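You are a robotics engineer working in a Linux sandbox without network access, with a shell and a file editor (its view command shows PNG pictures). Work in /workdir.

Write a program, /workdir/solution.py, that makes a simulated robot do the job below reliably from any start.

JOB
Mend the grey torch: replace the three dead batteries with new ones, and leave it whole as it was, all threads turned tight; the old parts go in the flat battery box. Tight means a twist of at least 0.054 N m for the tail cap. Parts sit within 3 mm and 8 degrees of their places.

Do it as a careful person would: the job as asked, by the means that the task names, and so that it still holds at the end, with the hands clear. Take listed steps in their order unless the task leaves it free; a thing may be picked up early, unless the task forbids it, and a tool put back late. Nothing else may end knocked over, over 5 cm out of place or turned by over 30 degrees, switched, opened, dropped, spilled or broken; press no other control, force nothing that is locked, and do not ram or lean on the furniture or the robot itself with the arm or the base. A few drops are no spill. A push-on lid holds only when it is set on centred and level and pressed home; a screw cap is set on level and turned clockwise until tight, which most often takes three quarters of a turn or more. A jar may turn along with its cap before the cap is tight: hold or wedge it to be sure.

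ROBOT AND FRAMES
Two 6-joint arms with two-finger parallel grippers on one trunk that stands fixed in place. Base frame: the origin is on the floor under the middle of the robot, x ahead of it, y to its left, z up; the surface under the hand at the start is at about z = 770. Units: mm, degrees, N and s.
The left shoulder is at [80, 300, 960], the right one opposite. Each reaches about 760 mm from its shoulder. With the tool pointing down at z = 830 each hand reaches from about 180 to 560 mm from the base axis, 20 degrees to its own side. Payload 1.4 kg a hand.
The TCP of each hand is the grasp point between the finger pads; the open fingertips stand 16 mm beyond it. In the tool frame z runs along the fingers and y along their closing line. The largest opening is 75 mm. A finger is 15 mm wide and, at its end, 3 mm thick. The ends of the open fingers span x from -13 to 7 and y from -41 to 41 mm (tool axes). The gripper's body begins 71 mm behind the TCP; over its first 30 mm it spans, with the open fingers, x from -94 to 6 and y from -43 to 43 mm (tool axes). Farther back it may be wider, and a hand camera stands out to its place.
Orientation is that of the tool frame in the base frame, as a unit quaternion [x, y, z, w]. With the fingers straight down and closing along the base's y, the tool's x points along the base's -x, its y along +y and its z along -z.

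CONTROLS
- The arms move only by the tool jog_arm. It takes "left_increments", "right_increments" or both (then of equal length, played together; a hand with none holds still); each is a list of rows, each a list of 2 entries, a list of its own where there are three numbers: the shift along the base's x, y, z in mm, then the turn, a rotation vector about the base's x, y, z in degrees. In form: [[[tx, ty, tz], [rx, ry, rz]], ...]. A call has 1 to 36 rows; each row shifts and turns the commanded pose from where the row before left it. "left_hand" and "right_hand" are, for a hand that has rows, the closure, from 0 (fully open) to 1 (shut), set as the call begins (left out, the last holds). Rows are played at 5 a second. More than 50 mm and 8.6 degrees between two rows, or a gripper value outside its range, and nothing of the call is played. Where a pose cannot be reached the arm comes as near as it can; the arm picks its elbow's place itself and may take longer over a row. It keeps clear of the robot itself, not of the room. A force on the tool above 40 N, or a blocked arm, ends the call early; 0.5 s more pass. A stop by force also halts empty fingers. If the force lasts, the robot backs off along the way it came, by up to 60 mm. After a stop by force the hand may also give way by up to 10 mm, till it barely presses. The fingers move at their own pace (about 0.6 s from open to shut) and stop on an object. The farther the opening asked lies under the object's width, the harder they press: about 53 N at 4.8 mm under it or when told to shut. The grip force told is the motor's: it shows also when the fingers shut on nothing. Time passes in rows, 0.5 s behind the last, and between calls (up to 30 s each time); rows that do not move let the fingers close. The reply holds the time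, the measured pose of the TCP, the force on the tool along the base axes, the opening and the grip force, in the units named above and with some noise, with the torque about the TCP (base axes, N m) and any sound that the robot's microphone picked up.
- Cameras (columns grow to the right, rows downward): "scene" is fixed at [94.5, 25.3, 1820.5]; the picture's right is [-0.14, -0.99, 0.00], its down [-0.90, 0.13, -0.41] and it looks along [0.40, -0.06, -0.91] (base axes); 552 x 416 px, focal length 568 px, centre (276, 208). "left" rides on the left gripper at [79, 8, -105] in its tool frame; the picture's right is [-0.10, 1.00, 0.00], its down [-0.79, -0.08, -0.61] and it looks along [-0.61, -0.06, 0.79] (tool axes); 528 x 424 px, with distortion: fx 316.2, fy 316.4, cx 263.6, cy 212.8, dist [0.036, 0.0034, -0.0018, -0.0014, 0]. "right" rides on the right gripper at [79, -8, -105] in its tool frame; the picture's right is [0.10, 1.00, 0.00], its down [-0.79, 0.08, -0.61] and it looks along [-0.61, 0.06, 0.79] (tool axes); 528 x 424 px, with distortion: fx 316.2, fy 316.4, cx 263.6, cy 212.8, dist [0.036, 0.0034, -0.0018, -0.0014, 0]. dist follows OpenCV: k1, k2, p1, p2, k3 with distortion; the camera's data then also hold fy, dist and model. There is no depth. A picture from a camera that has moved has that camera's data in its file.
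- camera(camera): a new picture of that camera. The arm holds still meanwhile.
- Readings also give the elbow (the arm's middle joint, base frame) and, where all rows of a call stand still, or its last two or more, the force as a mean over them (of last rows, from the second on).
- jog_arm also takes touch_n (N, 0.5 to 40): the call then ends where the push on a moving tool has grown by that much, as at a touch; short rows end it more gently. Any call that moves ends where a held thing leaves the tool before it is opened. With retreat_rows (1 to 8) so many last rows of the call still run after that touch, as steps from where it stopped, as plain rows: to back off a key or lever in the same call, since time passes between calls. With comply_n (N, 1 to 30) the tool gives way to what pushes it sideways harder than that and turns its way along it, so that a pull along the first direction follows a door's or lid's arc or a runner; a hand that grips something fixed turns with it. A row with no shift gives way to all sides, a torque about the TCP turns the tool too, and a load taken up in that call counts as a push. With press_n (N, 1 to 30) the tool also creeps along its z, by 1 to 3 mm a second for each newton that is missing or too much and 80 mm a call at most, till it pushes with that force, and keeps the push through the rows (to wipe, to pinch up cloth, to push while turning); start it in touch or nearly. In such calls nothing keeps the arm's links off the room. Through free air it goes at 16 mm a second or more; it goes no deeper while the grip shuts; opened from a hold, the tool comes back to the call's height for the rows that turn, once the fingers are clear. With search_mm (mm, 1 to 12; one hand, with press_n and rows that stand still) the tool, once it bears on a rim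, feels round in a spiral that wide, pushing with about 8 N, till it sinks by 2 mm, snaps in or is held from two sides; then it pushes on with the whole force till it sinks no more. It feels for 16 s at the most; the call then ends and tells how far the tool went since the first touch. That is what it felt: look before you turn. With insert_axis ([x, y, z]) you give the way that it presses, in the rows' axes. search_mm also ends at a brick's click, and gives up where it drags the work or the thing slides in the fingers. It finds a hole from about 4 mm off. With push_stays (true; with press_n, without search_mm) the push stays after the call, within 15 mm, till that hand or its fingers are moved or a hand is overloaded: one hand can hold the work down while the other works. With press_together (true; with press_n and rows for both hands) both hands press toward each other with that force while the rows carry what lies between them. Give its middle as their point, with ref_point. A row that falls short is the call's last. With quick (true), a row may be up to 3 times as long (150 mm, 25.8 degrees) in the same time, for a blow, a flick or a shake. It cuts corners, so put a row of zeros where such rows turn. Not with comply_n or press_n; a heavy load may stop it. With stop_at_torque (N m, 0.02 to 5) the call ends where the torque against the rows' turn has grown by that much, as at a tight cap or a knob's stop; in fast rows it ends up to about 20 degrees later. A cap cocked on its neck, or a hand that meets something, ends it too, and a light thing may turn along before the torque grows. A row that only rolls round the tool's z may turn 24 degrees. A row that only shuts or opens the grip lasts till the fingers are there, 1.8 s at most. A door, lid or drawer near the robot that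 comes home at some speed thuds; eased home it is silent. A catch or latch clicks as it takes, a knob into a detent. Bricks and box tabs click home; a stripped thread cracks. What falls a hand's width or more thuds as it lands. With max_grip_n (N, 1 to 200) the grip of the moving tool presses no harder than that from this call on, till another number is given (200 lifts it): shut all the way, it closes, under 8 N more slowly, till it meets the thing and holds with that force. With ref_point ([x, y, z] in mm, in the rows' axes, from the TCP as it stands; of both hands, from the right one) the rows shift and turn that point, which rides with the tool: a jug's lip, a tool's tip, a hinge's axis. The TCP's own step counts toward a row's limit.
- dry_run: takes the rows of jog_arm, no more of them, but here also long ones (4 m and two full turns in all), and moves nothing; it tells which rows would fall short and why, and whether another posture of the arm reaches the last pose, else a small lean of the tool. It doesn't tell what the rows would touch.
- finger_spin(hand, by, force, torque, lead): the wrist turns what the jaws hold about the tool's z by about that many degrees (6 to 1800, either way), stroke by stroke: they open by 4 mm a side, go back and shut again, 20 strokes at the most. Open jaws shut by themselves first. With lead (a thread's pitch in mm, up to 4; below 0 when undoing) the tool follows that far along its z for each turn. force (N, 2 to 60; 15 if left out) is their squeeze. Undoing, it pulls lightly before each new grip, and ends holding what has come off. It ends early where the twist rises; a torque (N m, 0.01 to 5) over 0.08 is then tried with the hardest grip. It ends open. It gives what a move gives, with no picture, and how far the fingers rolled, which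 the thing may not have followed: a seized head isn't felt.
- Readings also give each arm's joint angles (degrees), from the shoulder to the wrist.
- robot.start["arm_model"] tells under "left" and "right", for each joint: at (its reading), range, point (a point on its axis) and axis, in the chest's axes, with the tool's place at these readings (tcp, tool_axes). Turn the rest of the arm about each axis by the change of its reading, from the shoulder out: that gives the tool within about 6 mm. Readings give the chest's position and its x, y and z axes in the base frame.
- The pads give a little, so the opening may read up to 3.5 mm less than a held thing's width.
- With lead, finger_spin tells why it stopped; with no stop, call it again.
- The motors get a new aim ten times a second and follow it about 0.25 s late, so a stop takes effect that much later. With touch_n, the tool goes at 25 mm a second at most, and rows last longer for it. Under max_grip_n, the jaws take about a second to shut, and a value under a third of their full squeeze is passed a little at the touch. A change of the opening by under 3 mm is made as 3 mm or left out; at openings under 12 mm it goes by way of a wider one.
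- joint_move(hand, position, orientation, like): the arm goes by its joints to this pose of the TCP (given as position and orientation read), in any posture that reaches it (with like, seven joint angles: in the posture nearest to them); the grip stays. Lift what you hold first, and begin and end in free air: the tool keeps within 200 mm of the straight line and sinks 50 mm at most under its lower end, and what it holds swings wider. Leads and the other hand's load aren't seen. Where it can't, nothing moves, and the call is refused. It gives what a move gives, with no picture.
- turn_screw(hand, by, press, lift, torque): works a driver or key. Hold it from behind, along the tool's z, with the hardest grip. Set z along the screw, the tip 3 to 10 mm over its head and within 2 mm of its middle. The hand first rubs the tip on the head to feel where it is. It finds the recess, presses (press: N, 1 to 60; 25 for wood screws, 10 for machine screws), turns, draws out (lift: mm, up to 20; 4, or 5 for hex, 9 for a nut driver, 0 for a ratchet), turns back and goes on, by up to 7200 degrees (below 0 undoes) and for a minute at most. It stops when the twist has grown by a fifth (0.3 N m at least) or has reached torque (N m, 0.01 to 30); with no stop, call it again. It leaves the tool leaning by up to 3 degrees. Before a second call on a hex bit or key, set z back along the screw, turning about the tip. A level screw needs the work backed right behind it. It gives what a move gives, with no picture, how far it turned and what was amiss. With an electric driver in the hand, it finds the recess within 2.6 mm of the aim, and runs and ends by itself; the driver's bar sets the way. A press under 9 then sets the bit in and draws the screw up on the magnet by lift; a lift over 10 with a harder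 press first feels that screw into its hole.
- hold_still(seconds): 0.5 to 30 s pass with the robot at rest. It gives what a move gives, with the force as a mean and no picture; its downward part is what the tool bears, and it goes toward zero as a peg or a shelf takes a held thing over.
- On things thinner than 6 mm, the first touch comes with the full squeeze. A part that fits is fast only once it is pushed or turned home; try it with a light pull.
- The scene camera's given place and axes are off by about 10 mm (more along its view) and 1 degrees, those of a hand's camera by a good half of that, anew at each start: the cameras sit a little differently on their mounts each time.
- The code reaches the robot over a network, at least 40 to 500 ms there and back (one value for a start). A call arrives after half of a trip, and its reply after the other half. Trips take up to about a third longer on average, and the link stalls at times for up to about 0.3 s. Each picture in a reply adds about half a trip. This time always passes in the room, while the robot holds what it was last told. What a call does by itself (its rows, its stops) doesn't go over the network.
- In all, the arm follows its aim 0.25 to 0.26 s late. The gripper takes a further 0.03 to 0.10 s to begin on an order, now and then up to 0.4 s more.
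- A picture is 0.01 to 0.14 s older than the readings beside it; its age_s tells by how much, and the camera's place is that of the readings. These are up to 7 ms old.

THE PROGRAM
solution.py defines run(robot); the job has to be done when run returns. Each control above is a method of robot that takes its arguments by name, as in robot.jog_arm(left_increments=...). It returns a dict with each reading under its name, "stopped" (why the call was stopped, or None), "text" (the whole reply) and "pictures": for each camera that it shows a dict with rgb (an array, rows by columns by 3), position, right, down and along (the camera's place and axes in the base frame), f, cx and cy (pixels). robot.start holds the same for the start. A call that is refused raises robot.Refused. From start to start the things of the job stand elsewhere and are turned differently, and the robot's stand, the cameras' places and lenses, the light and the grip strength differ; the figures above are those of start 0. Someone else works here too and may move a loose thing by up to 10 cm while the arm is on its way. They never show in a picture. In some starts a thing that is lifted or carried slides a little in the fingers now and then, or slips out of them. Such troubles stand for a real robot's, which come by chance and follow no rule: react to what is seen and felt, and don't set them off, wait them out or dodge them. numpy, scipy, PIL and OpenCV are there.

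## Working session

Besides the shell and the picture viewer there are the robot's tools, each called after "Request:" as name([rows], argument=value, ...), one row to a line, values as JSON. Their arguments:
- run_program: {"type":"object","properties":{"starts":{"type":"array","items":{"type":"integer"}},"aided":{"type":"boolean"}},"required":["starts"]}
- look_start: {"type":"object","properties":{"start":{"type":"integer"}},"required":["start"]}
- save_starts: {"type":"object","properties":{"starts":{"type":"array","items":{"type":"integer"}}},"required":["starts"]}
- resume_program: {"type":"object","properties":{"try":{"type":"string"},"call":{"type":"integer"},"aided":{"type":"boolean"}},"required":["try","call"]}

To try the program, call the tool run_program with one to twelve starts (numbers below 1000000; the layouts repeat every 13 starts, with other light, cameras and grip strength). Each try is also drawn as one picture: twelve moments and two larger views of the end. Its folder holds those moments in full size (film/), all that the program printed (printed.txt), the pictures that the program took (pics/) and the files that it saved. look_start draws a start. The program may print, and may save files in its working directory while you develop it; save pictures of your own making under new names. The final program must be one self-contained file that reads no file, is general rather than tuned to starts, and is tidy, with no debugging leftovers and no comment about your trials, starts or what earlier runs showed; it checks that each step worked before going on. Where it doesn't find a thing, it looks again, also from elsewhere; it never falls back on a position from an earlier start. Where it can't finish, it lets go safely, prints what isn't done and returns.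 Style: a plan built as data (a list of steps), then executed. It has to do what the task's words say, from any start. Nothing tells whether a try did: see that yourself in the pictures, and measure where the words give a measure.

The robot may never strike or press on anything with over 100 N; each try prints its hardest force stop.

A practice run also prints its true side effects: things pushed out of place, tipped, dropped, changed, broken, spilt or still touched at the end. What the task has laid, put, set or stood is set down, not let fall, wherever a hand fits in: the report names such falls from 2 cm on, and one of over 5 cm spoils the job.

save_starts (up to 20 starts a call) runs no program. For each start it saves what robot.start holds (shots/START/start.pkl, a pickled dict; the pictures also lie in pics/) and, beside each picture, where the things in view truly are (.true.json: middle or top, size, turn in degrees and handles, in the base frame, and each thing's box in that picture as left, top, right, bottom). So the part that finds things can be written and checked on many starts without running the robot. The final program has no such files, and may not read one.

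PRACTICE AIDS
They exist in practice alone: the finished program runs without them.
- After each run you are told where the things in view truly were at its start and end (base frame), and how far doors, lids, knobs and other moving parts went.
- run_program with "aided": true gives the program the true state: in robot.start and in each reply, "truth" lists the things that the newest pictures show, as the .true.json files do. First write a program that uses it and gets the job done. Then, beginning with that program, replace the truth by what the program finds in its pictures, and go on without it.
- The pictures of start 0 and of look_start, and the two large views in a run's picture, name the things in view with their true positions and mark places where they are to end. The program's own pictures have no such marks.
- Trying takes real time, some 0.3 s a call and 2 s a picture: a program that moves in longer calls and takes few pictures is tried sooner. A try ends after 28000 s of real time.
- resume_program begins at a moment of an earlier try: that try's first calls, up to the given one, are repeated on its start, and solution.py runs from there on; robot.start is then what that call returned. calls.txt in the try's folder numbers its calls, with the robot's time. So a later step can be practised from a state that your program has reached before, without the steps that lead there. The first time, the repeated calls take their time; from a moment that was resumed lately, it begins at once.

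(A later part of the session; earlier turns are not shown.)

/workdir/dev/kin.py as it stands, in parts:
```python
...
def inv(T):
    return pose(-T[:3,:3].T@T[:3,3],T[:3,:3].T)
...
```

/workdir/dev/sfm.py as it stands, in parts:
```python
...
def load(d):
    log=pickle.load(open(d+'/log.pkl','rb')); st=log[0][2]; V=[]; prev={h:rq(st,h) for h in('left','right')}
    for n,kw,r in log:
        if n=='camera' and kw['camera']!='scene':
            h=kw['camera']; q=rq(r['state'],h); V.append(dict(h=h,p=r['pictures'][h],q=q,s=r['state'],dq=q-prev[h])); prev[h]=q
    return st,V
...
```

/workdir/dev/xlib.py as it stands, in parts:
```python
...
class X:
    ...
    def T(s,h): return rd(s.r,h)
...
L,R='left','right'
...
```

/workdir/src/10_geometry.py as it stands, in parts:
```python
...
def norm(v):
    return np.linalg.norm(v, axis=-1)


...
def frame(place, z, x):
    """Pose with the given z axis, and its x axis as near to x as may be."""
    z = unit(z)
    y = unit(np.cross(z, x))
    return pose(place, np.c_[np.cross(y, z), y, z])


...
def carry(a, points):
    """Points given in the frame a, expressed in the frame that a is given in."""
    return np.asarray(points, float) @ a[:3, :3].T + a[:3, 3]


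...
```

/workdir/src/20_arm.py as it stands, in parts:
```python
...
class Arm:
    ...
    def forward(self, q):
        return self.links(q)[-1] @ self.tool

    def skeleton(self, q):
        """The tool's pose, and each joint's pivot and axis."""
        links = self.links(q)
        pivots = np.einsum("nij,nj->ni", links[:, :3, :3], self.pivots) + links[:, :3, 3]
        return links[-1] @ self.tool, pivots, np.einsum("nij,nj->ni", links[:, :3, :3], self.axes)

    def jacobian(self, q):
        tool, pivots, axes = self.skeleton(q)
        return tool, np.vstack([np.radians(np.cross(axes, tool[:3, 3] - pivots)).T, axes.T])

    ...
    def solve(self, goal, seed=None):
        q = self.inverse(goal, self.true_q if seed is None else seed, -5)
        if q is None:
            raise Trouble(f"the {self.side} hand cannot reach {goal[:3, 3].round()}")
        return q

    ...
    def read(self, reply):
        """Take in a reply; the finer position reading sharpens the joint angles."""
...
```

```bash
cd /workdir && cat src/30_view.py src/40_calibrate.py dev/off.py dev/t1.py dev/e8.py mont.py
```

```text
# ---------------------------------------------------------------- pictures

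# Outline of one finger in the tool frame, at no opening, as its own camera sees it.
FINGER = np.array([[-38.8, 1.48, -21.3], [-18.4, 0.1, 1.4], [-5.7, 0.16, 15.9], [4.6, 0.16, 15.7],
                   [5.3, 2.67, 16.2], [5.5, 7.54, -11.8], [5.7, 20.63, -43.5]])


def camera_pose(picture):
    return frame(picture["position"], picture["along"], picture["right"])


def sample(image, pixels):
    """Interpolated values of an image at pixels [..., (column, row)]."""
    flat = np.asarray(pixels, np.float32).reshape(-1, 2)
    padded = np.resize(flat, (len(flat) // 1024 + 1, 1024, 2))
    values = cv2.remap(image, padded, None, cv2.INTER_LINEAR, borderMode=cv2.BORDER_REPLICATE)
    return values.reshape(-1, *image.shape[2:])[:len(flat)].reshape(
        pixels.shape[:-1] + image.shape[2:])


class View:
    """A picture of a hand camera, with the true place from which it was taken."""

    def __init__(self, picture, arm):
        self.rgb, self.side, self.width = picture["rgb"], arm.side, arm.width
        self.focal = np.array([picture["f"], picture.get("fy", picture["f"])])
        self.centre = np.array([picture["cx"], picture["cy"]])
        self.lens = np.array(picture.get("dist", np.zeros(5)), float)
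        self.q = arm.inverse(camera_pose(picture) @ inv(arm.read_mount), arm.q, -10)
        self.lash = arm.lash
        self.colour = cv2.GaussianBlur(self.rgb.astype(np.float32), (0, 0), 0.7)
        self.tone = np.log(self.colour + 8)
        self.locate(arm)

    def locate(self, arm):
        self.tool = arm.forward(self.q + arm.error(self.q, self.lash))
        self.camera = self.tool @ arm.mount
        self.free = np.ones(self.rgb.shape[:2], np.float32)   # 0 where the hand itself is seen
        finger = np.vstack([FINGER, [[6, 29, -62], [6, 29, -72], [-55, 2, -40]]])
        parts = [(finger + EY * self.width / 2) * [1, side, 1] for side in (-1, 1)]
        parts.append(np.array([[6, -70, -59], [6, 70, -59], [6, 70, -85], [6, -70, -85]]))
        for part in parts:
            cv2.fillPoly(self.free, [self.project(carry(self.tool, part)).round().astype(int)], 0)
        self.free = cv2.erode(self.free, np.ones((5, 5)), borderValue=0)

    def project(self, points, camera=None):
        local = carry(inv(self.camera if camera is None else camera), points)
        flat = np.clip(local[..., :2] / np.maximum(local[..., 2:], 1), -3, 3)
        x, y = flat[..., 0], flat[..., 1]
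        k1, k2, p1, p2, k3 = self.lens
        r2 = x * x + y * y
        gain = 1 + r2 * (k1 + r2 * (k2 + r2 * k3)) + 2 * (p1 * y + p2 * x)
        return np.stack([x * gain + p2 * r2, y * gain + p1 * r2], -1) * self.focal + self.centre

    def flatten(self, pixels):
        """Pixels as points of the undistorted image plane."""
        flat = (np.asarray(pixels, float) - self.centre) / self.focal
        return cv2.undistortPoints(flat.reshape(-1, 1, 2), np.eye(3), self.lens).reshape(flat.shape)

    def rays(self, pixels):
        return unit(np.insert(self.flatten(pixels), 2, 1, -1) @ self.camera[:3, :3].T)

    def on_level(self, pixels, height):
        rays, eye = self.rays(pixels), self.camera[:3, 3]
        return eye + rays * (height - eye[2]) / np.minimum(rays[..., 2:], -1e-3)


# ---------------------------------------------------------------- calibration

def finger_edges(view, mount):
    """Pixels along the fingers' outline, and the outward normals there."""
    pixels, normals = [], []
    for side in (-1, 1):
        corners = (FINGER + EY * view.width / 2) * [1, side, 1]
        for a, b, count in zip(corners, corners[1:], (8, 8, 5, 2, 10, 10)):
            line = view.project(np.linspace(a, b, count + 2), mount)
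            pixels.append(line[1:-1])
            normals.append(unit(line[2:] - line[:-2])[:, ::-1] * [side, -side])
    return np.vstack(pixels), np.vstack(normals)


def fit_mount(arm, views):
    """Where the camera sits on the hand, from the dark fingers before a plain ground.

    Returns the mount and the outline's misfit in pixels."""
    def contrast(view, pixels, normals, reach):
        grey = view.colour.mean(2)
        return sample(grey, pixels + reach * normals) - sample(grey, pixels - reach * normals)

    def rough(shift):
        mount = moved(arm.read_mount, shift)
        return sum(np.tanh(contrast(v, *finger_edges(v, mount), 5) / 20).sum() for v in views)

    def misfit(change):
        mount = moved(arm.read_mount, change)
        return np.concatenate([((finger_edges(v, mount)[0] - seen) * normals).sum(1)
                               for v, seen, normals in edges] + [change / [8, 8, 8, 0.8, 0.8, 0.8]])

    change = np.r_[max(grid(*[range(-12, 13, 3)] * 3), key=rough), 0, 0, 0]
    for reach in (10, 5, 2, 2):
        edges, steps = [], np.arange(-reach, reach + 0.01, 0.1)
        for view in views:
            pixels, normals = finger_edges(view, moved(arm.read_mount, change))
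            across = pixels[:, None] + steps[:, None] * normals[:, None]
            rise = gaussian_filter1d(contrast(view, across, normals[:, None], 1), 5)
            edges.append((view, pixels + steps[rise.argmax(1), None] * normals, normals))
        fit = least_squares(misfit, change, loss="soft_l1", max_nfev=10)
        change = fit.x
    return moved(arm.read_mount, change), np.percentile(np.abs(fit.fun), 80)


def features(view):
    grey = (255 * (cv2.cvtColor(view.rgb, cv2.COLOR_RGB2GRAY) / 255) ** 0.7).astype(np.uint8)
    mask = cv2.erode(view.free, np.ones((15, 15))).astype(np.uint8)
    sift = cv2.SIFT_create(900, contrastThreshold=0.025, enable_precise_upscale=True)
    points, marks = sift.detectAndCompute(grey, mask)
    if len(points) < 10:
        return np.zeros((0, 2)), None
    return np.array([p.pt for p in points]), np.sqrt(marks / marks.sum(1, keepdims=True))


def tracks(views):
    """Spots seen in three views or more: view index, spot index and image-plane point."""
    found = [features(view) for view in views]
    flat = [v.flatten(p) if len(p) else p for v, (p, _) in zip(views, found)]
    first = np.cumsum([0] + [len(p) for p in flat])
    links = []
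    for i, j in itertools.combinations(np.flatnonzero(np.diff(first)), 2):
        alike = found[i][1] @ found[j][1].T
        a, b = np.arange(len(alike)), alike.argmax(1)
        second, best = np.partition(alike, -2)[:, -2:].T
        base = views[i].camera[:3, 3] - views[j].camera[:3, 3]
        skew = np.cross(views[i].rays(found[i][0]), views[j].rays(found[j][0])[b]) @ unit(base)
        good = ((alike.argmax(0)[b] == a) & (1 - best < 0.6 * (1 - second))
                & (np.abs(skew) < 0.15 + 25 / (norm(base) + 1)))
        a, b = a[good], b[good]
        if len(a) >= 14:
            fits = cv2.findEssentialMat(flat[i][a], flat[j][b], np.eye(3), cv2.USAC_DEFAULT, 0.99,
                                        1 / views[i].focal[0])[1]
            if fits is not None and fits.sum() >= 12:
                a, b = a[fits[:, 0] > 0], b[fits[:, 0] > 0]
                links += zip(-best[a], a + first[i], b + first[j])
    owner = np.repeat(np.arange(len(views)), np.diff(first))
    label = np.arange(len(owner))
    members = [{view: k} for k, view in enumerate(owner)]
    for _, a, b in sorted(links):
        kept, joined = members[label[a]], members[label[b]]
        if kept.keys().isdisjoint(joined):
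            label[list(joined.values())] = label[a]
            kept.update(joined)
    good = np.bincount(label)[label] >= 3
    return owner[good], np.unique(label[good], return_inverse=True)[1], np.vstack(flat)[good]


class Bundle:
    """Spots of the room that several views share, as a measure of the cameras' poses."""

    def __init__(self, views):
        self.view, self.spot, self.flat = tracks(views)
        if len(self.view) < 300:
            raise Trouble("too little is seen to calibrate the arms")
        self.focal, self.count = views[0].focal[0], self.spot.max() + 1
        cameras = np.array([view.camera for view in views])[self.view]
        rays = unit(np.einsum("nij,nj->ni", cameras[:, :3, :3], np.insert(self.flat, 2, 1, 1)))
        across = np.eye(3) - 0.999 * rays[:, :, None] * rays[:, None]
        guess = (cameras[:, :3, 3] + 350 * rays)[..., None]
        self.places = np.linalg.solve(self.per_spot(across), self.per_spot(across @ guess))[..., 0]

    def per_spot(self, values):
        total = np.zeros((self.count,) + values.shape[1:])
        np.add.at(total, self.spot, values)
        return total

    def improve(self, cameras, blur, solve):
        """One robust Gauss-Newton step; solve(matrix, gradient) gives the cameras' share.

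        Returns the median misfit in pixels."""
        axes, arrow = cameras[self.view, :3, :3], self.places[self.spot] - cameras[self.view, :3, 3]
        local = np.einsum("nji,nj->ni", axes, arrow)
        depth = np.maximum(local[:, 2:], 30)
        miss = self.focal * (self.flat - local[:, :2] / depth)
        weight = (depth > 30) / np.hypot(blur, norm(miss))[:, None]
        slope = np.dstack([np.tile(np.eye(2), (len(miss), 1, 1)), -local[:, :2] / depth])
        by_spot = slope @ axes.transpose(0, 2, 1) * (self.focal * weight / depth)[..., None]
        by_camera = np.dstack([-by_spot, np.radians(np.cross(by_spot, arrow[:, None]))])
        own = np.linalg.inv(self.per_spot(by_spot.transpose(0, 2, 1) @ by_spot) + 1e-5 * np.eye(3))
        own, by_spot, by_camera = (
            sparse.bsr_matrix((blocks, index, np.arange(len(index) + 1)),
                              (len(index) * blocks.shape[1], count * blocks.shape[2])).tocsr()
            for blocks, index, count in ((own, np.arange(self.count), self.count),
                                         (by_spot, self.spot, self.count),
                                         (by_camera, self.view, len(cameras))))
        residual, shared = (miss * weight).ravel(), by_camera.T @ by_spot
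        pull = by_spot.T @ residual
        step = solve((by_camera.T @ by_camera - shared @ own @ shared.T).toarray(),
                     by_camera.T @ residual - shared @ (own @ pull))
        self.places += (own @ (pull - shared.T @ step)).reshape(-1, 3)
        return np.median(norm(miss))


def fit_offsets(arms, views):
    """Set both arms' joint offsets so that all views agree. Returns the misfit in pixels."""
    bundle, count = Bundle(views), len(views)
    owners = [[arm.side for arm in arms].index(view.side) for view in views]
    prior = np.r_[[1.2, 0.8, 1.0, 3, 3, 3] * 2, [0.4, 0.4, 0.4, 0.07, 0.07, 0.07] * count] ** -2.0
    state = np.r_[arms[0].offset, arms[1].offset, np.zeros(6 * count)]
    chain = np.hstack([np.zeros((6 * count, 12)), np.eye(6 * count)])
    for k, (view, owner) in enumerate(zip(views, owners)):
        _, pivots, axes = arms[owner].skeleton(view.q)
        chain[6 * k:6 * k + 6, 6 * owner:6 * owner + 6] = np.vstack(
            [np.radians(np.cross(axes, view.camera[:3, 3] - pivots)).T, axes.T])

    def solve(matrix, gradient):
        step = np.linalg.solve(chain.T @ matrix @ chain + np.diag(prior),
                               chain.T @ gradient - prior * state)
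        state[:] += step
        return chain @ step

    for blur in (30, 20, 10, 10, 5, 5, 3, 2, 1.5, 1, 1, 0.7, 0.6, 0.5, 0.5, 0.5, 0.5):
        cameras = np.array([moved(view.camera, slack)
                            for view, slack in zip(views, state[12:].reshape(-1, 6))])
        bundle.improve(cameras, blur, lambda matrix, gradient: 0 * gradient)
        misfit = bundle.improve(cameras, blur, solve)
        arms[0].offset, arms[1].offset = state[:6].copy(), state[6:12].copy()
        for view, owner in zip(views, owners):
            view.locate(arms[owner])
    return misfit


# offline access to the solution's source
import glob,pickle,sys,time,os,json
exec(''.join(open(f).read() for f in sorted(glob.glob('/workdir/src/*.py'))))
np.set_printoptions(precision=2,suppress=True,linewidth=200)
def oldviews(d):
    log=pickle.load(open(f'/workdir/runs/{d}/log.pkl','rb')); st=log[0][2]; A={h:Arm(None,st,h) for h in('left','right')}; V=[]
    for n,kw,r in log:
        if 'left_position' in r:
            for a in A.values(): a.read(r)
        if n=='camera' and kw['camera']!='scene': V.append(View(r['pictures'][kw['camera']],A[kw['camera']]))
    return list(A.values()),V
exec(open('/workdir/dev/off.py').read())
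rng=np.random.default_rng(0)
for s in (1,3,11):
    t=time.time(); A0,V=oldviews(f'013_start{s}'); A,W=oldviews(f'012_start{s}')
    for a,b in zip(A0,A):
        b.mount,e=fit_mount(a,[v for v in V if v.side==a.side][0:3:2]); print(s,gap(b.mount,a.read_mount),e,time.time()-t)
    Q=[a.solve(frame([320,30,800],-EZ,heading(180-45*a.sign))) for a in A]
    for n in (28,12,12,12,8,8):
        U=[W[i] for i in np.r_[rng.choice(28,n,False),28+rng.choice(28,n,False)]]
        for a in A: a.offset=np.zeros(6)
        for v in U: v.locate(A[v.side=='right'])
        t=time.time(); e=fit_offsets(A,U); T=[a.forward(q+a.offset) for a,q in zip(A,Q)]
        if n==28: T0=T; print(A[0].offset,A[1].offset)
        print(n,round(e,2),round(time.time()-t,1),gap(T[0],T0[0]),gap(T[1],T0[1]))
HULL=np.array([[a,b,16] for a in(-13,7) for b in(-41,41)]+[[a,b,c] for a in(-100,8) for b in(-62,62) for c in(-71,-110)]+[[a,b,c] for a in(65,100) for b in(-25,25) for c in(-85,-125)]+[[a,b,-220] for a in(-120,0) for b in(-45,45)],float)
def main(x):
    rng=np.random.default_rng(int(x.r['left_position'][1]*10)); _init(x)
    def ok(h,q):
        P=xf(x.kin[h].fk(q),HULL); s=1 if h==L else -1
        return P[:,2].min()>895 and (P[:,0]-(P[:,2]-770)*.45).max()<400 and P[:,0].min()>150 and (s*P[:,1]).min()>-90
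    def path(h,q1):
        q0=x.kin[h].ik(x.cmd[h],x.q(h))[0]; n=int(np.abs(q1-q0).sum()/7)+1
        return [q0+(q1-q0)*t for t in np.arange(1,n+1)/n]
    def play(h,Q):
        rows=[]
        for q in Q:
            G=x.kin[h].fk(q); d=diff(G,x.cmd[h]); x.cmd[h]=G; rows.append([list(d[:3]),list(d[3:])])
        rows+=[[[0,0,0],[0,0,0]]]*4
        for i in range(0,len(rows),36): x.call('jog_arm',**{h+'_increments':rows[i:i+36]})
    x.to({L:pose([300,320,950],DOWN),R:pose([300,-320,950],DOWN)})
    for h,s in ((L,1),(R,-1)):
        C=inv(rd(x.rb.start,h))@campose(x.rb.start['pictures'][h]); home=x.q(h); n=0
        while n<28:
            q=np.array([rng.uniform(0,65),rng.uniform(-25,50),rng.uniform(70,150),rng.uniform(-60,80),rng.uniform(35,135),rng.uniform(-105,105)])
            if not ok(h,q): continue
            V=inv(x.kin[h].fk(q)@C); p=xf(V,[520,60,840])
            if p[2]<150 or abs(p[0]/p[2])>.5 or not -.5<p[1]/p[2]<-.1: continue
            Q=path(h,q)
            if not all(ok(h,a) for a in Q+path(h,home)[-1:]) or not all(ok(h,q+(home-q)*t) for t in np.linspace(0,1,9)): continue
            play(h,Q); x.pic(h); n+=1
        play(h,path(h,home))
#!/usr/bin/env python3
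# mont.py out cols scale [crop=l,t,r,b] [rot] files...
import sys
from PIL import Image, ImageDraw
out,cols,sc=sys.argv[1],int(sys.argv[2]),float(sys.argv[3]); crop=None; rot=False; gam=False; ims=[]
for a in sys.argv[4:]:
    if a.startswith('crop='): crop=tuple(map(int,a[5:].split(','))) if a[5:] else None; continue
    if a=="rot": rot=not rot; continue
    if a=="gam": gam=not gam; continue
    im=Image.open(a).convert('RGB')
    if crop: im=im.crop(crop)
    if rot: im=im.rotate(180)
    if gam: im=im.point(lambda v:int(255*(v/255)**.55))
    im=im.resize((int(im.width*sc),int(im.height*sc)),Image.LANCZOS); ImageDraw.Draw(im).text((2,2),'/'.join(a.split('/')[-2:])[:-4],fill=(255,255,0)); ims.append(im)
w=max(i.width for i in ims);h=max(i.height for i in ims)
W=Image.new('RGB',(w*min(cols,len(ims)),h*((len(ims)+cols-1)//cols)))
for j,im in enumerate(ims): W.paste(im,(w*(j%cols),h*(j//cols)))
W.save('/workdir/v/'+out+'.png')
```

```bash
cd /workdir && ls shots/1 shots/1/pics runs/011_start1 runs/011_start1/pics | head -60; python3 -c "
import json
for c in ('scene',):
    d=json.load(open(f'shots/1/pics/000_{c}.true.json'))
    print(type(d))
    for t in (d if isinstance(d,list) else d.get('things',d)): print(t)
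" | cut -c1-250; python3 -c "
import pickle
s=pickle.load(open('shots/1/start.pkl','rb'));print(s['arm_model']['left'])"
```

```text
runs/011_start1:
calls.txt
film
film.png
log.pkl
pics
printed.txt
r0.png
r1.png
r2.png
r3.png
r4.png
r5.png
solution.py

runs/011_start1/pics:
202_right.json
202_right.png
208_right.json
208_right.png
213_right.json
213_right.png
217_right.json
217_right.png
221_right.json
221_right.png
225_right.json
225_right.png
229_right.json
229_right.png

shots/1:
pics
start.pkl

shots/1/pics:
000_left.json
000_left.png
000_left.true.json
000_right.json
000_right.png
000_right.true.json
000_scene.json
000_scene.png
000_scene.true.json
<class 'dict'>
{'name': 'torch', 'centre': [342.0, 147.0, 822.0], 'size': [29.0, 29.0, 80.0], 'yaw': -41.0, 'tilt': 0, 'foot_top_z': [782.0, 862.0], 'box': [268, 276, 282, 303]}
{'name': 'new white battery', 'centre': [408.0, 299.0, 798.0], 'size': [44.0, 10.0, 10.0], 'yaw': 150.0, 'tilt': 90, 'foot_top_z': [776.0, 820.0], 'box': [195, 310, 201, 325]}
{'name': 'new white battery', 'centre': [409.0, 254.0, 798.0], 'size': [44.0, 10.0, 10.0], 'yaw': 150.0, 'tilt': 90, 'foot_top_z': [776.0, 820.0], 'box': [212, 300, 218, 314]}
{'name': 'new white battery', 'centre': [410.0, 209.0, 798.0], 'size': [44.0, 10.0, 10.0], 'yaw': 150.0, 'tilt': 90, 'foot_top_z': [776.0, 820.0], 'box': [229, 290, 234, 304]}
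{'name': 'tail cap', 'centre': [342.0, 147.0, 867.0], 'size': [29.0, 29.0, 18.0], 'yaw': -41.0, 'tilt': 0, 'foot_top_z': [858.0, 876.0], 'box': [268, 267, 283, 280]}
{'name': 'lower case', 'centre': [415.0, -355.0, 796.0], 'size': [150.0, 56.0, 34.0], 'yaw': -90.0, 'tilt': 0, 'foot_top_z': [779.0, 813.0], 'box': [358, 193, 407, 223]}
{'name': 'battery stand', 'centre': [427.0, 254.0, 781.0], 'size': [150.0, 68.0, 22.0], 'yaw': -89.0, 'tilt': 0, 'foot_top_z': [770.0, 792.0], 'box': [170, 286, 247, 342]}
{'name': 'assembly board', 'centre': [355.0, -355.0, 779.0], 'size': [560.0, 220.0, 18.0], 'yaw': -90.0, 'tilt': 0, 'foot_top_z': [770.0, 788.0], 'box': [318, 175, 483, 284]}
{'name': 'dynamo', 'centre': [415.0, -220.0, 791.0], 'size': [24.0, 24.0, 24.0], 'yaw': -90.0, 'tilt': 0, 'foot_top_z': [779.0, 803.0], 'box': [348, 221, 358, 232]}
{'name': 'upper case', 'centre': [305.0, -355.0, 792.0], 'size': [150.0, 56.0, 26.0], 'yaw': -90.0, 'tilt': 0, 'foot_top_z': [779.0, 804.0], 'box': [392, 206, 442, 241]}
{'name': 'middle gear', 'centre': [310.0, -220.0, 786.0], 'size': [35.0, 33.0, 14.0], 'yaw': -90.0, 'tilt': 0, 'foot_top_z': [779.0, 792.0], 'box': [379, 240, 394, 249]}
{'name': 'untested alkaline battery', 'centre': [539.0, -317.0, 779.0], 'size': [44.0, 10.0, 10.0], 'yaw': 157.0, 'tilt': 0, 'foot_top_z': [774.0, 784.0]}
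{'name': 'test battery box', 'centre': [542.0, -330.0, 791.0], 'size': [95.0, 75.0, 42.0], 'yaw': -95.0, 'tilt': 0, 'foot_top_z': [770.0, 812.0], 'box': [320, 180, 361, 211]}
{'name': 'small gear', 'centre': [415.0, -155.0, 788.0], 'size': [31.0, 29.0, 18.0], 'yaw': -90.0, 'tilt': 0, 'foot_top_z': [779.0, 797.0], 'box': [330, 232, 344, 243]}
{'name': 'untested alkaline battery', 'centre': [550.0, -295.0, 779.0], 'size': [44.0, 10.0, 10.0], 'yaw': -3.0, 'tilt': 0, 'foot_top_z': [774.0, 784.0]}
{'name': 'untested alkaline battery', 'centre': [542.0, -356.0, 779.0], 'size': [44.0, 10.0, 10.0], 'yaw': 17.0, 'tilt': 0, 'foot_top_z': [774.0, 784.0]}
{'at': [0.38, 26.77, 0.0, 93.56, 59.53, 90.7, -0.59], 'range': [[-148.0, 173.0], [-88.0, 118.0], [0.0, 0.0], [2.0, 175.0], [-88.0, 88.0], [2.0, 178.0], [-118.0, 118.0]], 'point': [[60.0, 300.0, -40.9], [80.0, 299.8, 0.0], [80.0, 299.8, 0.0], [198.9, 299.0, 235.7], [440.7, 297.4, 163.8], [480.3, 297.2, 89.9], [440.9, 297.9, 54.5]], 'axis': [[0.0, 0.0, -1.0], [0.0067, 1.0, 0.0], [0.0, 0.0, 0.0], [0.0067, 1.0, 0.0], [0.0067, 1.0, 0.0], [1.0, -0.0067, 0.0024], [-0.0025, -0.0121, 0.9999]], 'slides': [False, False, False, False, False, False, False], 'tcp': [397.2, 300.2, -76.6], 'tool_axes': [[-0.9999, 0.017, -0.0023], [0.017, 0.9998, 0.0122], [0.0025, 0.0121, -0.9999]]}
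```

```bash
cd /workdir && ./mont.py a 3 1 gam shots/1/pics/000_left.png shots/1/pics/000_scene.png shots/1/pics/000_right.png $(ls runs/011_start1/pics/*.png | tail -3)
```

```text
(no output)
```

View /workdir/v/a.png

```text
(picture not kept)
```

```bash
cd /workdir && ls v runs/002_start11 runs/002_start11/pics runs/003_start1/pics runs/004_start1/pics | tr '\n' ' '
```

```text
runs/002_start11: pics  runs/002_start11/pics: 000_left.json 000_left.png 000_right.json 000_right.png 000_scene.json 000_scene.png  runs/003_start1/pics: 000_left.json 000_left.png 000_right.json 000_right.png 000_scene.json 000_scene.png 036_left.json 036_left.png  runs/004_start1/pics: 000_left.json 000_left.png 000_right.json 000_right.png 000_scene.json 000_scene.png 003_left.json 003_left.png 006_left.json 006_left.png 008_left.json 008_left.png 010_left.json 010_left.png 013_left.json 013_left.png 016_left.json 016_left.png 022_left.json 022_left.png  v: a.png b.png card.png sc0.png sc1.png 
```

View /workdir/v/card.png

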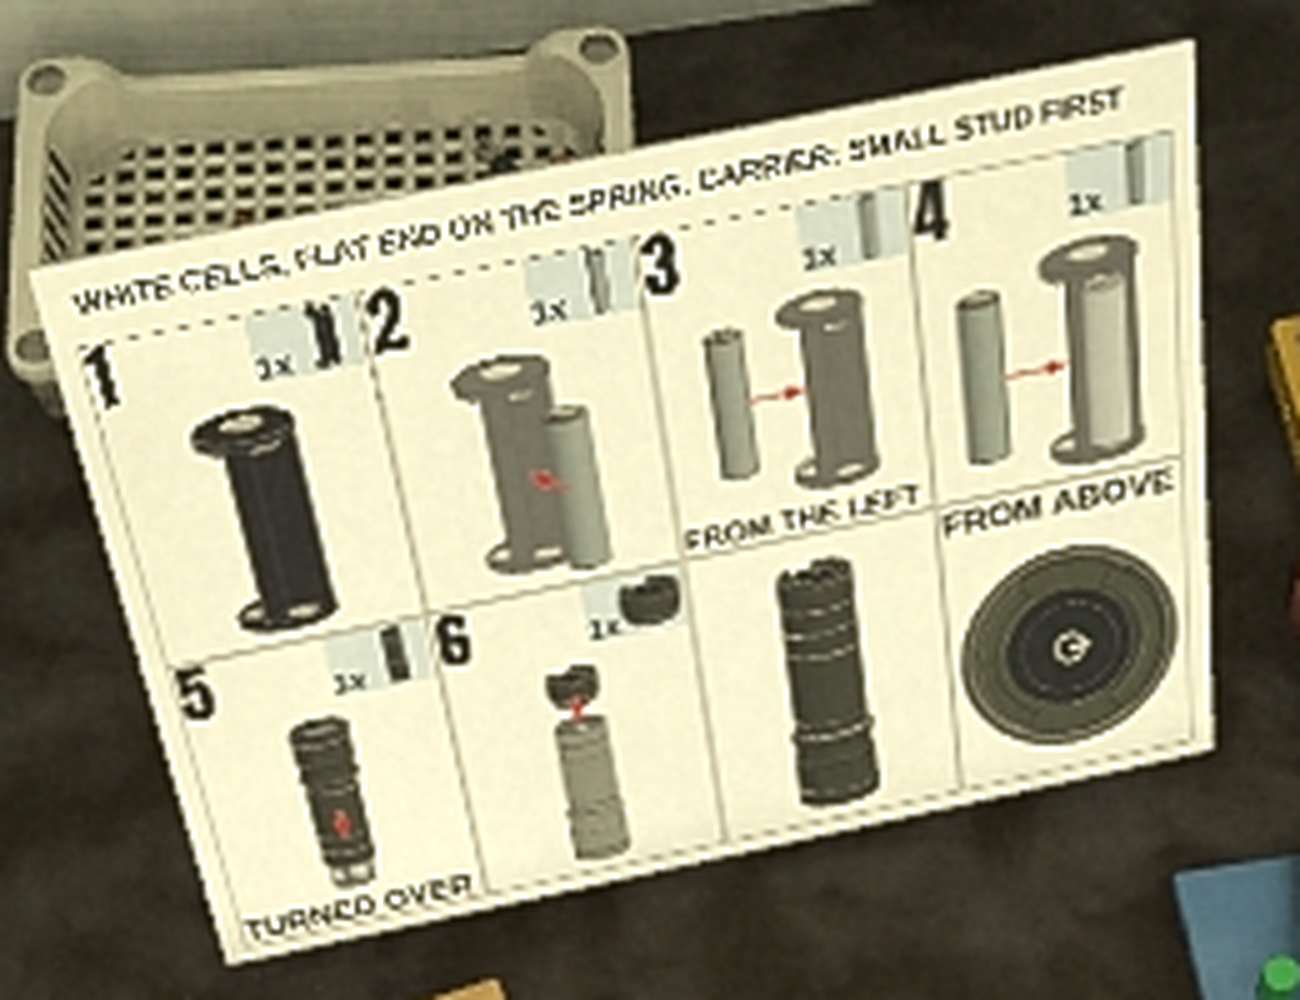

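```bash
cd /workdir && head -5 runs/011_start1/calls.txt | cut -c1-200; tail -8 runs/011_start1/calls.txt | cut -c1-200; cat dev/e9.py; cat dev/xlib.py | head -70; python3 -c "
import json
for s in range(13):
    seen={}
    for c in ('scene','left','right'):
        d=json.load(open(f'shots/{s}/pics/000_{c}.true.json'))
        for t in d['things']:
            if t['name'] in ('torch','battery stand','flat battery box','torch leaflet','assembly board'): seen[t['name']]=[int(v) for v in t['centre'][:2]]+[int(t['yaw'])]
    print(s,{k:seen[k] for k in sorted(seen)})
"
```

```text
1 1.2 s jog_arm
2 3.0 s jog_arm
3 4.6 s jog_arm
4 5.7 s jog_arm
5 6.9 s joint_move
185 252.2 s camera
186 253.6 s jog_arm
187 254.7 s jog_arm
188 255.7 s jog_arm
189 255.8 s camera
190 258.5 s jog_arm
191 259.5 s jog_arm
192 259.6 s camera
def main(x):
    x.to({L:pose([330,320,960],DOWN),R:pose([330,-320,960],DOWN)})
    x.to({h:pose([400,s*320,1060],frame(dirv(0,-12),x=[0,0,-1])) for h,s in((L,1),(R,-1))},tail=2)
    for w in (75,50,25,0):
        x.to(dict(x.cmd),left_hand=1-w/75,right_hand=1-w/75,tail=4)
        for h in (L,R): x.pic(h,f'{h}{w}')
import pickle
np.set_printoptions(precision=2,suppress=True,linewidth=200)
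class X:
    def __init__(s,robot):
        s.rb=robot; s.r=robot.start; s.n=0; s.log=[]; s.truth={}
        st=robot.start if 'arm_model' in robot.start else pickle.load(open('/workdir/shots/1/start.pkl','rb'))
        s.kin={h:Kin(st,h) for h in('left','right')}; s.take(robot.start,'start',{})
    def take(s,r,name,kw):
        if 'left_position' in r: s.r=r
        for t in r.get('truth',[]): s.truth[t['name']]=t
        s.things=r.get('truth',[])
        s.log.append((name,kw,r)); return r
    def call(s,name,**kw):
        r=s.take(getattr(s.rb,name)(**kw),name,kw)
        extra=[l for l in r['text'].split('\n') if not l.startswith(('time','left_','right_','chest','taken','left joints allow','right joints allow'))]
        if r['stopped'] or extra: print('  !',len(s.log)-1,name,r['stopped'],extra)
        return r
    def T(s,h): return rd(s.r,h)
    def q(s,h): return rq(s.r,h)
    def jog(s,h,d,step=30,ang=7,tail=0,hand=None,**kw):
        d=np.asarray(d,float)
        if len(d)==3: d=np.r_[d,0,0,0]
        n=int(max(1,np.ceil(np.linalg.norm(d[:3])/step),np.ceil(np.linalg.norm(d[3:])/ang)))
        rows=[[list(d[:3]/n),list(d[3:]/n)]]*n+[[[0,0,0],[0,0,0]]]*tail
        if hand is not None: kw[h+'_hand']=hand
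        for i in range(0,len(rows),36):
            r=s.call('jog_arm',**{h+'_increments':rows[i:i+36]},**kw)
            if r['stopped']: break
        return r
    def go(s,h,G,it=3,tol=.7,**kw):
        r=s.jog(h,diff(G,s.T(h)),tail=1,**kw)
        for k in range(it):
            e=diff(G,s.T(h))
            if r['stopped'] or (np.linalg.norm(e[:3])<tol and np.linalg.norm(e[3:])<1.5*tol): break
            r=s.jog(h,e*[.9,.9,.9,.7,.7,.7],tail=1)
        return r
    def jm(s,h,G):
        q,e=s.kin[h].ik(G,s.q(h)); print('jm',h,q,e)
        return s.call('joint_move',hand=h,position=list(G[:3,3]),orientation=list(Rot.from_matrix(G[:3,:3]).as_quat()),like=list(np.insert(q,2,0)))
    def grip(s,h,w,f=None,n=1):
        kw={} if f is None else {'max_grip_n':f}
        return s.jog(h,[0,0,0],tail=n-1,hand=float(np.clip(1-w/75,0,1)),**kw)
    def pic(s,c,name=None):
        r=s.call('camera',camera=c); p=r['pictures'][c]
        if name: cv2.imwrite(name+'.png',p['rgb'][:,:,::-1])
        r['name']=name; r['state']={k:v for k,v in s.r.items() if k not in('pictures','text')}
        return p
    def show(s,h,tag=''):
        r=s.r; print(tag,'#',len(s.log)-1,h,r[h+'_position'],'q',s.q(h),'F',r[h+'_wrist_force'],'M',r[h+'_moment'],'w',r[h+'_grip_width'],r[h+'_grasp_force'])
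    def tr(s,*names):
        for t in s.things:
            if any(n in t['name'] for n in names): print('    T',t['name'],t.get('centre',t.get('top')),t.get('size',''),'yaw',t.get('yaw'),'tilt',t.get('tilt'),t.get('foot_top_z',''),t.get('now',''))
    def save(s): pickle.dump(s.log,open('log.pkl','wb'))
def run(robot):
    x=X(robot)
    try: main(x)
    finally: x.save()
def dirv(az,el): return np.array([np.cos(np.radians(az))*np.cos(np.radians(el)),np.sin(np.radians(az))*np.cos(np.radians(el)),np.sin(np.radians(el))])
L,R='left','right'
def tool(x,h,d):
    M=x.T(h)[:3,:3]; d=np.r_[d,0,0,0][:6]; return np.r_[M@d[:3],M@d[3:]]
BAND=np.array([.35,1.1,.6,.8,1.,.9])
def _init(s):
    if not hasattr(s,'cmd'):
        s.cmd={h:s.T(h) for h in (L,R)}; s.side={h:np.zeros(6) for h in (L,R)}
def _to(s,G,step=25,ang=7,tail=0,**kw):
    _init(s); d={h:diff(G[h],s.cmd[h]) for h in G}; q0={h:s.q(h) for h in G}
    n=int(max(max(1,np.ceil(np.linalg.norm(v[:3])/step),np.ceil(np.linalg.norm(v[3:])/ang)) for v in d.values()))
    r=s.call('jog_arm',**{h+'_increments':[[list(v[:3]/n),list(v[3:]/n)]]*n+[[[0,0,0],[0,0,0]]]*tail for h,v in d.items()},**kw)
    for h in G:Traceback (most recent call last):
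  File "<string>", line 8, in <module>
    if t['name'] in ('torch','battery stand','flat battery box','torch leaflet','assembly board'): seen[t['name']]=[int(v) for v in t['centre'][:2]]+[int(t['yaw'])]
                                                                                                                                    ~^^^^^^^^^^
KeyError: 'centre'
```

```bash
cd /workdir; python3 -c "
import json
for s in range(13):
    seen={}
    for c in ('scene','left','right'):
        d=json.load(open(f'shots/{s}/pics/000_{c}.true.json'))
        for t in d['things']:
            if t['name'] in ('torch','battery stand','flat battery box','torch leaflet','assembly board'): seen[t['name']]=[int(v) for v in t.get('centre',t.get('top'))[:2]]+[int(t['yaw'])]
    print(s,{k:seen[k] for k in sorted(seen)})
"; cat runs/011_start1/printed.txt | cut -c1-220 | tail -30
```

```text
0 {'assembly board': [455, -505, -90], 'battery stand': [511, 123, -80], 'flat battery box': [659, -355, -75], 'torch': [439, -51, -120]}
1 {'assembly board': [355, -355, -90], 'battery stand': [427, 254, -89], 'torch': [342, 147, -41]}
2 {'assembly board': [305, -355, -90], 'battery stand': [346, 256, -87], 'flat battery box': [498, -178, -59], 'torch': [351, 87, -59]}
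3 {'assembly board': [355, -305, -90], 'battery stand': [404, 310, -91], 'flat battery box': [556, -125, -77], 'torch': [316, 228, -39]}
4 {'battery stand': [425, 172, -80], 'flat battery box': [533, -304, -76], 'torch': [440, -116, -138]}
5 {'assembly board': [405, -505, -90], 'flat battery box': [597, -340, -89], 'torch': [366, 173, -62]}
6 {'assembly board': [355, -355, -90], 'battery stand': [418, 243, -89], 'torch': [454, -13, -92]}
7 {'assembly board': [305, -305, -90], 'battery stand': [384, 289, -98], 'torch': [357, 90, -37]}
8 {'battery stand': [376, 166, -100], 'flat battery box': [521, -308, -81], 'torch': [289, 167, -109]}
9 {'flat battery box': [509, -355, -89], 'torch': [437, -102, -75]}
10 {'assembly board': [405, -355, -90], 'battery stand': [457, 225, -63], 'torch': [355, 210, -110]}
11 {'assembly board': [305, -305, -90], 'battery stand': [390, 275, -90], 'torch': [263, 151, -61]}
12 {'flat battery box': [514, -301, -74], 'torch': [395, -94, -40]}
    T torch [336.0, 7.0, 852.0] [29.0, 29.0, 80.0] yaw -56.0 tilt 81 [826.0, 878.0] 
    T grey torch zoom head [369.0, 20.0, 847.0]  yaw None tilt None  0.1
    T torch leaflet [608.0, 134.0, 903.0] [420.0, 193.0, 265.0] yaw -94.0 tilt 0 [770.0, 1035.0] 
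 # 9 right [329.8, 20.6, 822.4] q [ 50.9  32.1 100.   30.3  99.8  29.2] F [-2.2, -4.5, 0.4] M [-0.06, -0.02, -0.04] w 28.0 47.3
    T battery carrier [324.0, 0.0, 807.0] [24.0, 24.0, 54.0] yaw -79.0 tilt 101 [785.0, 828.0] 
    T grey torch zoom head [370.0, 18.0, 817.0]  yaw None tilt None  0.2
 # 13 right [329.8, 20.9, 821.2] q [ 53.3  26.9 111.1  16.1 105.8  29.6] F [3.7, 3.7, -2.9] M [0.03, -0.07, -0.12] w 28.0 47.9
    T battery carrier [311.0, -5.0, 795.0] [24.0, 24.0, 54.0] yaw -94.0 tilt 110 [770.0, 819.0] 
    T dead battery [312.0, -9.0, 800.0] [44.0, 10.0, 10.0] yaw 22.0 tilt 41 [786.0, 815.0] 
    T dead battery [307.0, 0.0, 795.0] [44.0, 10.0, 10.0] yaw -158.0 tilt 84 [782.0, 808.0] 
    T grey torch zoom head [370.0, 18.0, 819.0]  yaw None tilt None  0.2
    T grey torch carrier first contact spring [292.0, -18.0, 793.0]  yaw None tilt None  1.1
 # 17 right [329.2, 20.1, 824.5] q [ 55.8  22.6 121.4   1.6 112.   28.9] F [-0.1, -1.3, -0.4] M [0.06, 0.06, 0.01] w 28.0 47.9
    T battery carrier [313.0, -5.0, 792.0] [24.0, 24.0, 54.0] yaw -102.0 tilt 117 [766.0, 819.0] 
    T dead battery [314.0, -9.0, 798.0] [44.0, 10.0, 10.0] yaw 22.0 tilt 42 [782.0, 815.0] 
    T dead battery [309.0, 0.0, 792.0] [44.0, 10.0, 10.0] yaw -158.0 tilt 87 [777.0, 807.0] 
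    T grey torch zoom head [368.0, 18.0, 826.0]  yaw None tilt None  0.2
    T grey torch carrier first contact spring [294.0, -18.0, 788.0]  yaw None tilt None  1.1
 # 21 right [328.3, 21.6, 829.8] q [ 58.4  20.3 129.9 -13.4 118.1  27.2] F [1.9, 2.1, -1.9] M [0.02, -0.08, 0.02] w 28.0 47.7
    T battery carrier [320.0, -1.0, 795.0] [24.0, 24.0, 54.0] yaw -108.0 tilt 126 [766.0, 824.0] 
    T dead battery [320.0, -5.0, 800.0] [44.0, 10.0, 10.0] yaw 23.0 tilt 48 [781.0, 819.0] 
    T dead battery [315.0, 4.0, 794.0] [44.0, 10.0, 10.0] yaw -156.0 tilt 87 [777.0, 812.0] 
    T grey torch zoom head [366.0, 19.0, 835.0]  yaw None tilt None  0.2
    T grey torch carrier first contact spring [302.0, -13.0, 787.0]  yaw None tilt None  1.1
 # 24 right [330.6, 21.0, 860.7] q [47.1 46.  67.5 66.5 90.  27.2] F [-5.0, -3.1, -0.2] M [0.0, -0.06, -0.06] w 28.0 47.6
    T battery carrier [303.0, -1.0, 782.0] [24.0, 24.0, 54.0] yaw -64.0 tilt 90 [765.0, 798.0] 
    T dead battery [306.0, -3.0, 787.0] [44.0, 10.0, 10.0] yaw 26.0 tilt 34 [780.0, 794.0] 
    T dead battery [298.0, 4.0, 782.0] [44.0, 10.0, 10.0] yaw -154.0 tilt 86 [777.0, 788.0] 
    T grey torch zoom head [369.0, 23.0, 847.0]  yaw None tilt None  0.3
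    T grey torch carrier first contact spring [285.0, -14.0, 788.0]  yaw None tilt None  1.1
```

```bash
cd /workdir && cat > dev/t2.py <<'EOF'
# choose calibration postures
exec(open('/workdir/dev/off.py').read())
st=pickle.load(open('shots/1/start.pkl','rb')); A=[Arm(None,st,h) for h in('left','right')]
HULL=np.array([[a,b,16] for a in(-13,7) for b in(-41,41)]+[[a,b,c] for a in(-100,8) for b in(-62,62) for c in(-71,-110)]+[[a,b,c] for a in(65,100) for b in(-25,25) for c in(-85,-125)]+[[a,b,-220] for a in(-120,0) for b in(-45,45)],float)
rng=np.random.default_rng(1)
def ok(q):
    P=carry(A[0].forward(q),HULL); return P[:,2].min()>905 and (P[:,0]-(P[:,2]-770)*.45).max()<385 and P[:,0].min()>150 and P[:,1].min()>-70
C=[]
while len(C)<700:
    q=(rng.uniform([0,-25,70,-60,35,-105],[65,50,150,80,135,105])/5).round()*5
    if not ok(q): continue
    g=True
    for a in A:
        p=carry(inv(a.forward(q)@a.mount),[520,60,830]); g&=p[2]>150 and abs(p[0]/p[2])<.45 and -.45<p[1]/p[2]<-.1
    if g: C.append(q)
C=np.array(C)
def J(a,q,p):
    _,pv,ax=a.skeleton(q); return np.vstack([np.radians(np.cross(ax,p-pv)).T,ax.T])
I=[]
for q in C:
    M=np.zeros((19,19))
    for k,a in enumerate(A):
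        p=(a.forward(q)@a.mount)[:3,3]; H=np.zeros((6,19)); H[:,6*k:6*k+6]=J(a,q,p); r=p-[400,0,850]
        H[:3,12:15]=np.eye(3); H[:3,15:18]=np.radians(np.cross(np.eye(3),r)).T; H[3:,15:18]=np.eye(3); H[:3,18]=r/100
        H/=np.array([.7]*3+[.12]*3)[:,None]; M+=H.T@H
    I.append(M)
I=np.array(I); P0=np.diag(np.r_[[1.2,.8,1,3,3,3]*2,[1e3]*7]**-2.)
G=[]
for ql,qr in (([48,-11,134,16,88,-2],[32,41,93,55,41,78]),([50,32,100,30,100,29],[50,32,100,30,100,29]),([32,41,93,55,41,0],[32,41,93,55,41,90])):
    a,b=A[0].jacobian(np.array(ql,float))[1],A[1].jacobian(np.array(qr,float))[1]; G+=[np.c_[a,-b,np.zeros((6,7))],.3*np.c_[a,b,np.zeros((6,7))]]
G=np.vstack(G); W=G.T@G/3
best=None
for t in range(6):
    S=list(rng.choice(len(C),14,False))
    for it in range(4):
        for j in range(14):
            o=S[:j]+S[j+1:]; c=np.einsum('nij,ij->n',np.linalg.inv(P0+I[o].sum(0)+I),W); c[(np.abs(C[:,None]-C[o]).max(2)<25).any(1)]=1e9; S[j]=c.argmin()
    if best is None or c.min()<best[0]: best=(c.min(),list(S))
print(best[0]**.5,[np.trace(np.linalg.inv(P0+I[rng.choice(len(C),n,False)].sum(0))@W)**.5 for n in (12,12,28)])
home=A[0].solve(frame([300,320,950],-EZ,-EX)).round(); print(home,ok(home))
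N=np.vstack([home,C[best[1]]]); D=np.array([[norm(a-b)+1000*(not all(ok(x) for x in np.linspace(a,b,12))) for b in N] for a in N])
o=list(range(15)); L=lambda o:D[o,np.roll(o,1)].sum()
for it in range(40000):
    i,j=sorted(rng.integers(1,16,2)); n=o[:i]+o[i:j][::-1]+o[j:]
    if L(n)<L(o)+rng.exponential(30*(1-it/39000) if it<39000 else 0): o=n
print(L(o),N[o].astype(int).tolist())
EOF
python3 dev/t2.py
```

```text
0.7229699486290422 [np.float64(1.188426936171479), np.float64(1.7026878755857207), np.float64(0.7865084474063467)]
[ -4.   3. 108.  69.  90.  -4.] True
3097.8477614451526 [[-4, 3, 108, 69, 90, -4], [55, 5, 80, 75, 105, -5], [0, 10, 110, 55, 45, -95], [5, -20, 85, 65, 80, -60], [50, 15, 100, 40, 115, -95], [45, 0, 145, -25, 105, -105], [5, 10, 140, -30, 40, 70], [50, -5, 130, 10, 125, 15], [55, 15, 100, 35, 125, 45], [50, 5, 105, 35, 115, 70], [60, 10, 90, 60, 130, 35], [55, 15, 90, 60, 125, 70], [40, 25, 70, 75, 100, 75], [0, 15, 75, 80, 50, 50], [0, 20, 80, 75, 55, 15]]
```

```bash
cd /workdir && cat > dev/t3.py <<'EOF'
exec(open('/workdir/dev/t2.py').read().split('C=[]')[0])
N=np.array([[-4, 3, 108, 69, 90, -4], [55, 5, 80, 75, 105, -5], [0, 10, 110, 55, 45, -95], [5, -20, 85, 65, 80, -60], [50, 15, 100, 40, 115, -95], [45, 0, 145, -25, 105, -105], [5, 10, 140, -30, 40, 70], [50, -5, 130, 10, 125, 15], [55, 15, 100, 35, 125, 45], [50, 5, 105, 35, 115, 70], [60, 10, 90, 60, 130, 35], [55, 15, 90, 60, 125, 70], [40, 25, 70, 75, 100, 75], [0, 15, 75, 80, 50, 50], [0, 20, 80, 75, 55, 15]],float)
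for a,b in zip(N,np.roll(N,-1,0)):
    P=np.vstack([carry(A[0].forward(q),HULL) for q in np.linspace(a,b,20)]); print(b,A[0].forward(b)[:3,3],np.array([P[:,2].min(),(P[:,0]-(P[:,2]-770)*.45).max(),P[:,0].min(),P[:,1].min()]))
EOF
python3 dev/t3.py
```

```text
[ 55.   5.  80.  75. 105.  -5.] [ 282.18   64.36 1069.46] [935.47 297.59 158.56 -43.64]
[  0.  10. 110.  55.  45. -95.] [391.27 213.5  927.93] [905.73 367.21 158.56 -43.64]
[  5. -20.  85.  65.  80. -60.] [ 359.11  282.62 1191.9 ] [905.73 367.21 167.25 182.64]
[ 50.  15. 100.  40. 115. -95.] [418.4   44.26 980.47] [946.   358.36 167.25 -66.56]
[  45.    0.  145.  -25.  105. -105.] [408.82  70.34 955.59] [905.18 364.87 157.4  -66.56]
[  5.  10. 140. -30.  40.  70.] [407.29 115.12 950.05] [842.66 402.47 157.4   -7.45]
[ 50.  -5. 130.  10. 125.  15.] [354.39  83.2  948.12] [876.6  381.2  165.17  -0.95]
[ 55.  15. 100.  35. 125.  45.] [359.83  -6.19 952.63] [913.35 301.85 165.17 -68.05]
[ 50.   5. 105.  35. 115.  70.] [355.39  -0.85 988.44] [936.25 299.47 196.47 -68.05]
[ 60.  10.  90.  60. 130.  35.] [ 314.93   33.77 1019.59] [955.66 283.8  154.14 -69.68]
[ 55.  15.  90.  60. 125.  70.] [332.15  18.75 979.57] [960.45 271.19 154.14 -69.68]
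[ 40.  25.  70.  75. 100.  75.] [367.48  25.16 994.19] [960.29 319.32 176.21 -59.5 ]
[ 0. 15. 75. 80. 50. 50.] [ 396.72  167.33 1093.06] [972.14 348.32 244.45 -56.36]
[ 0. 20. 80. 75. 55. 15.] [ 397.42  195.33 1017.95] [980.51 358.14 283.92 132.74]
[ -4.   3. 108.  69.  90.  -4.] [299.38 319.87 951.47] [935.47 358.14 199.38 152.23]
```

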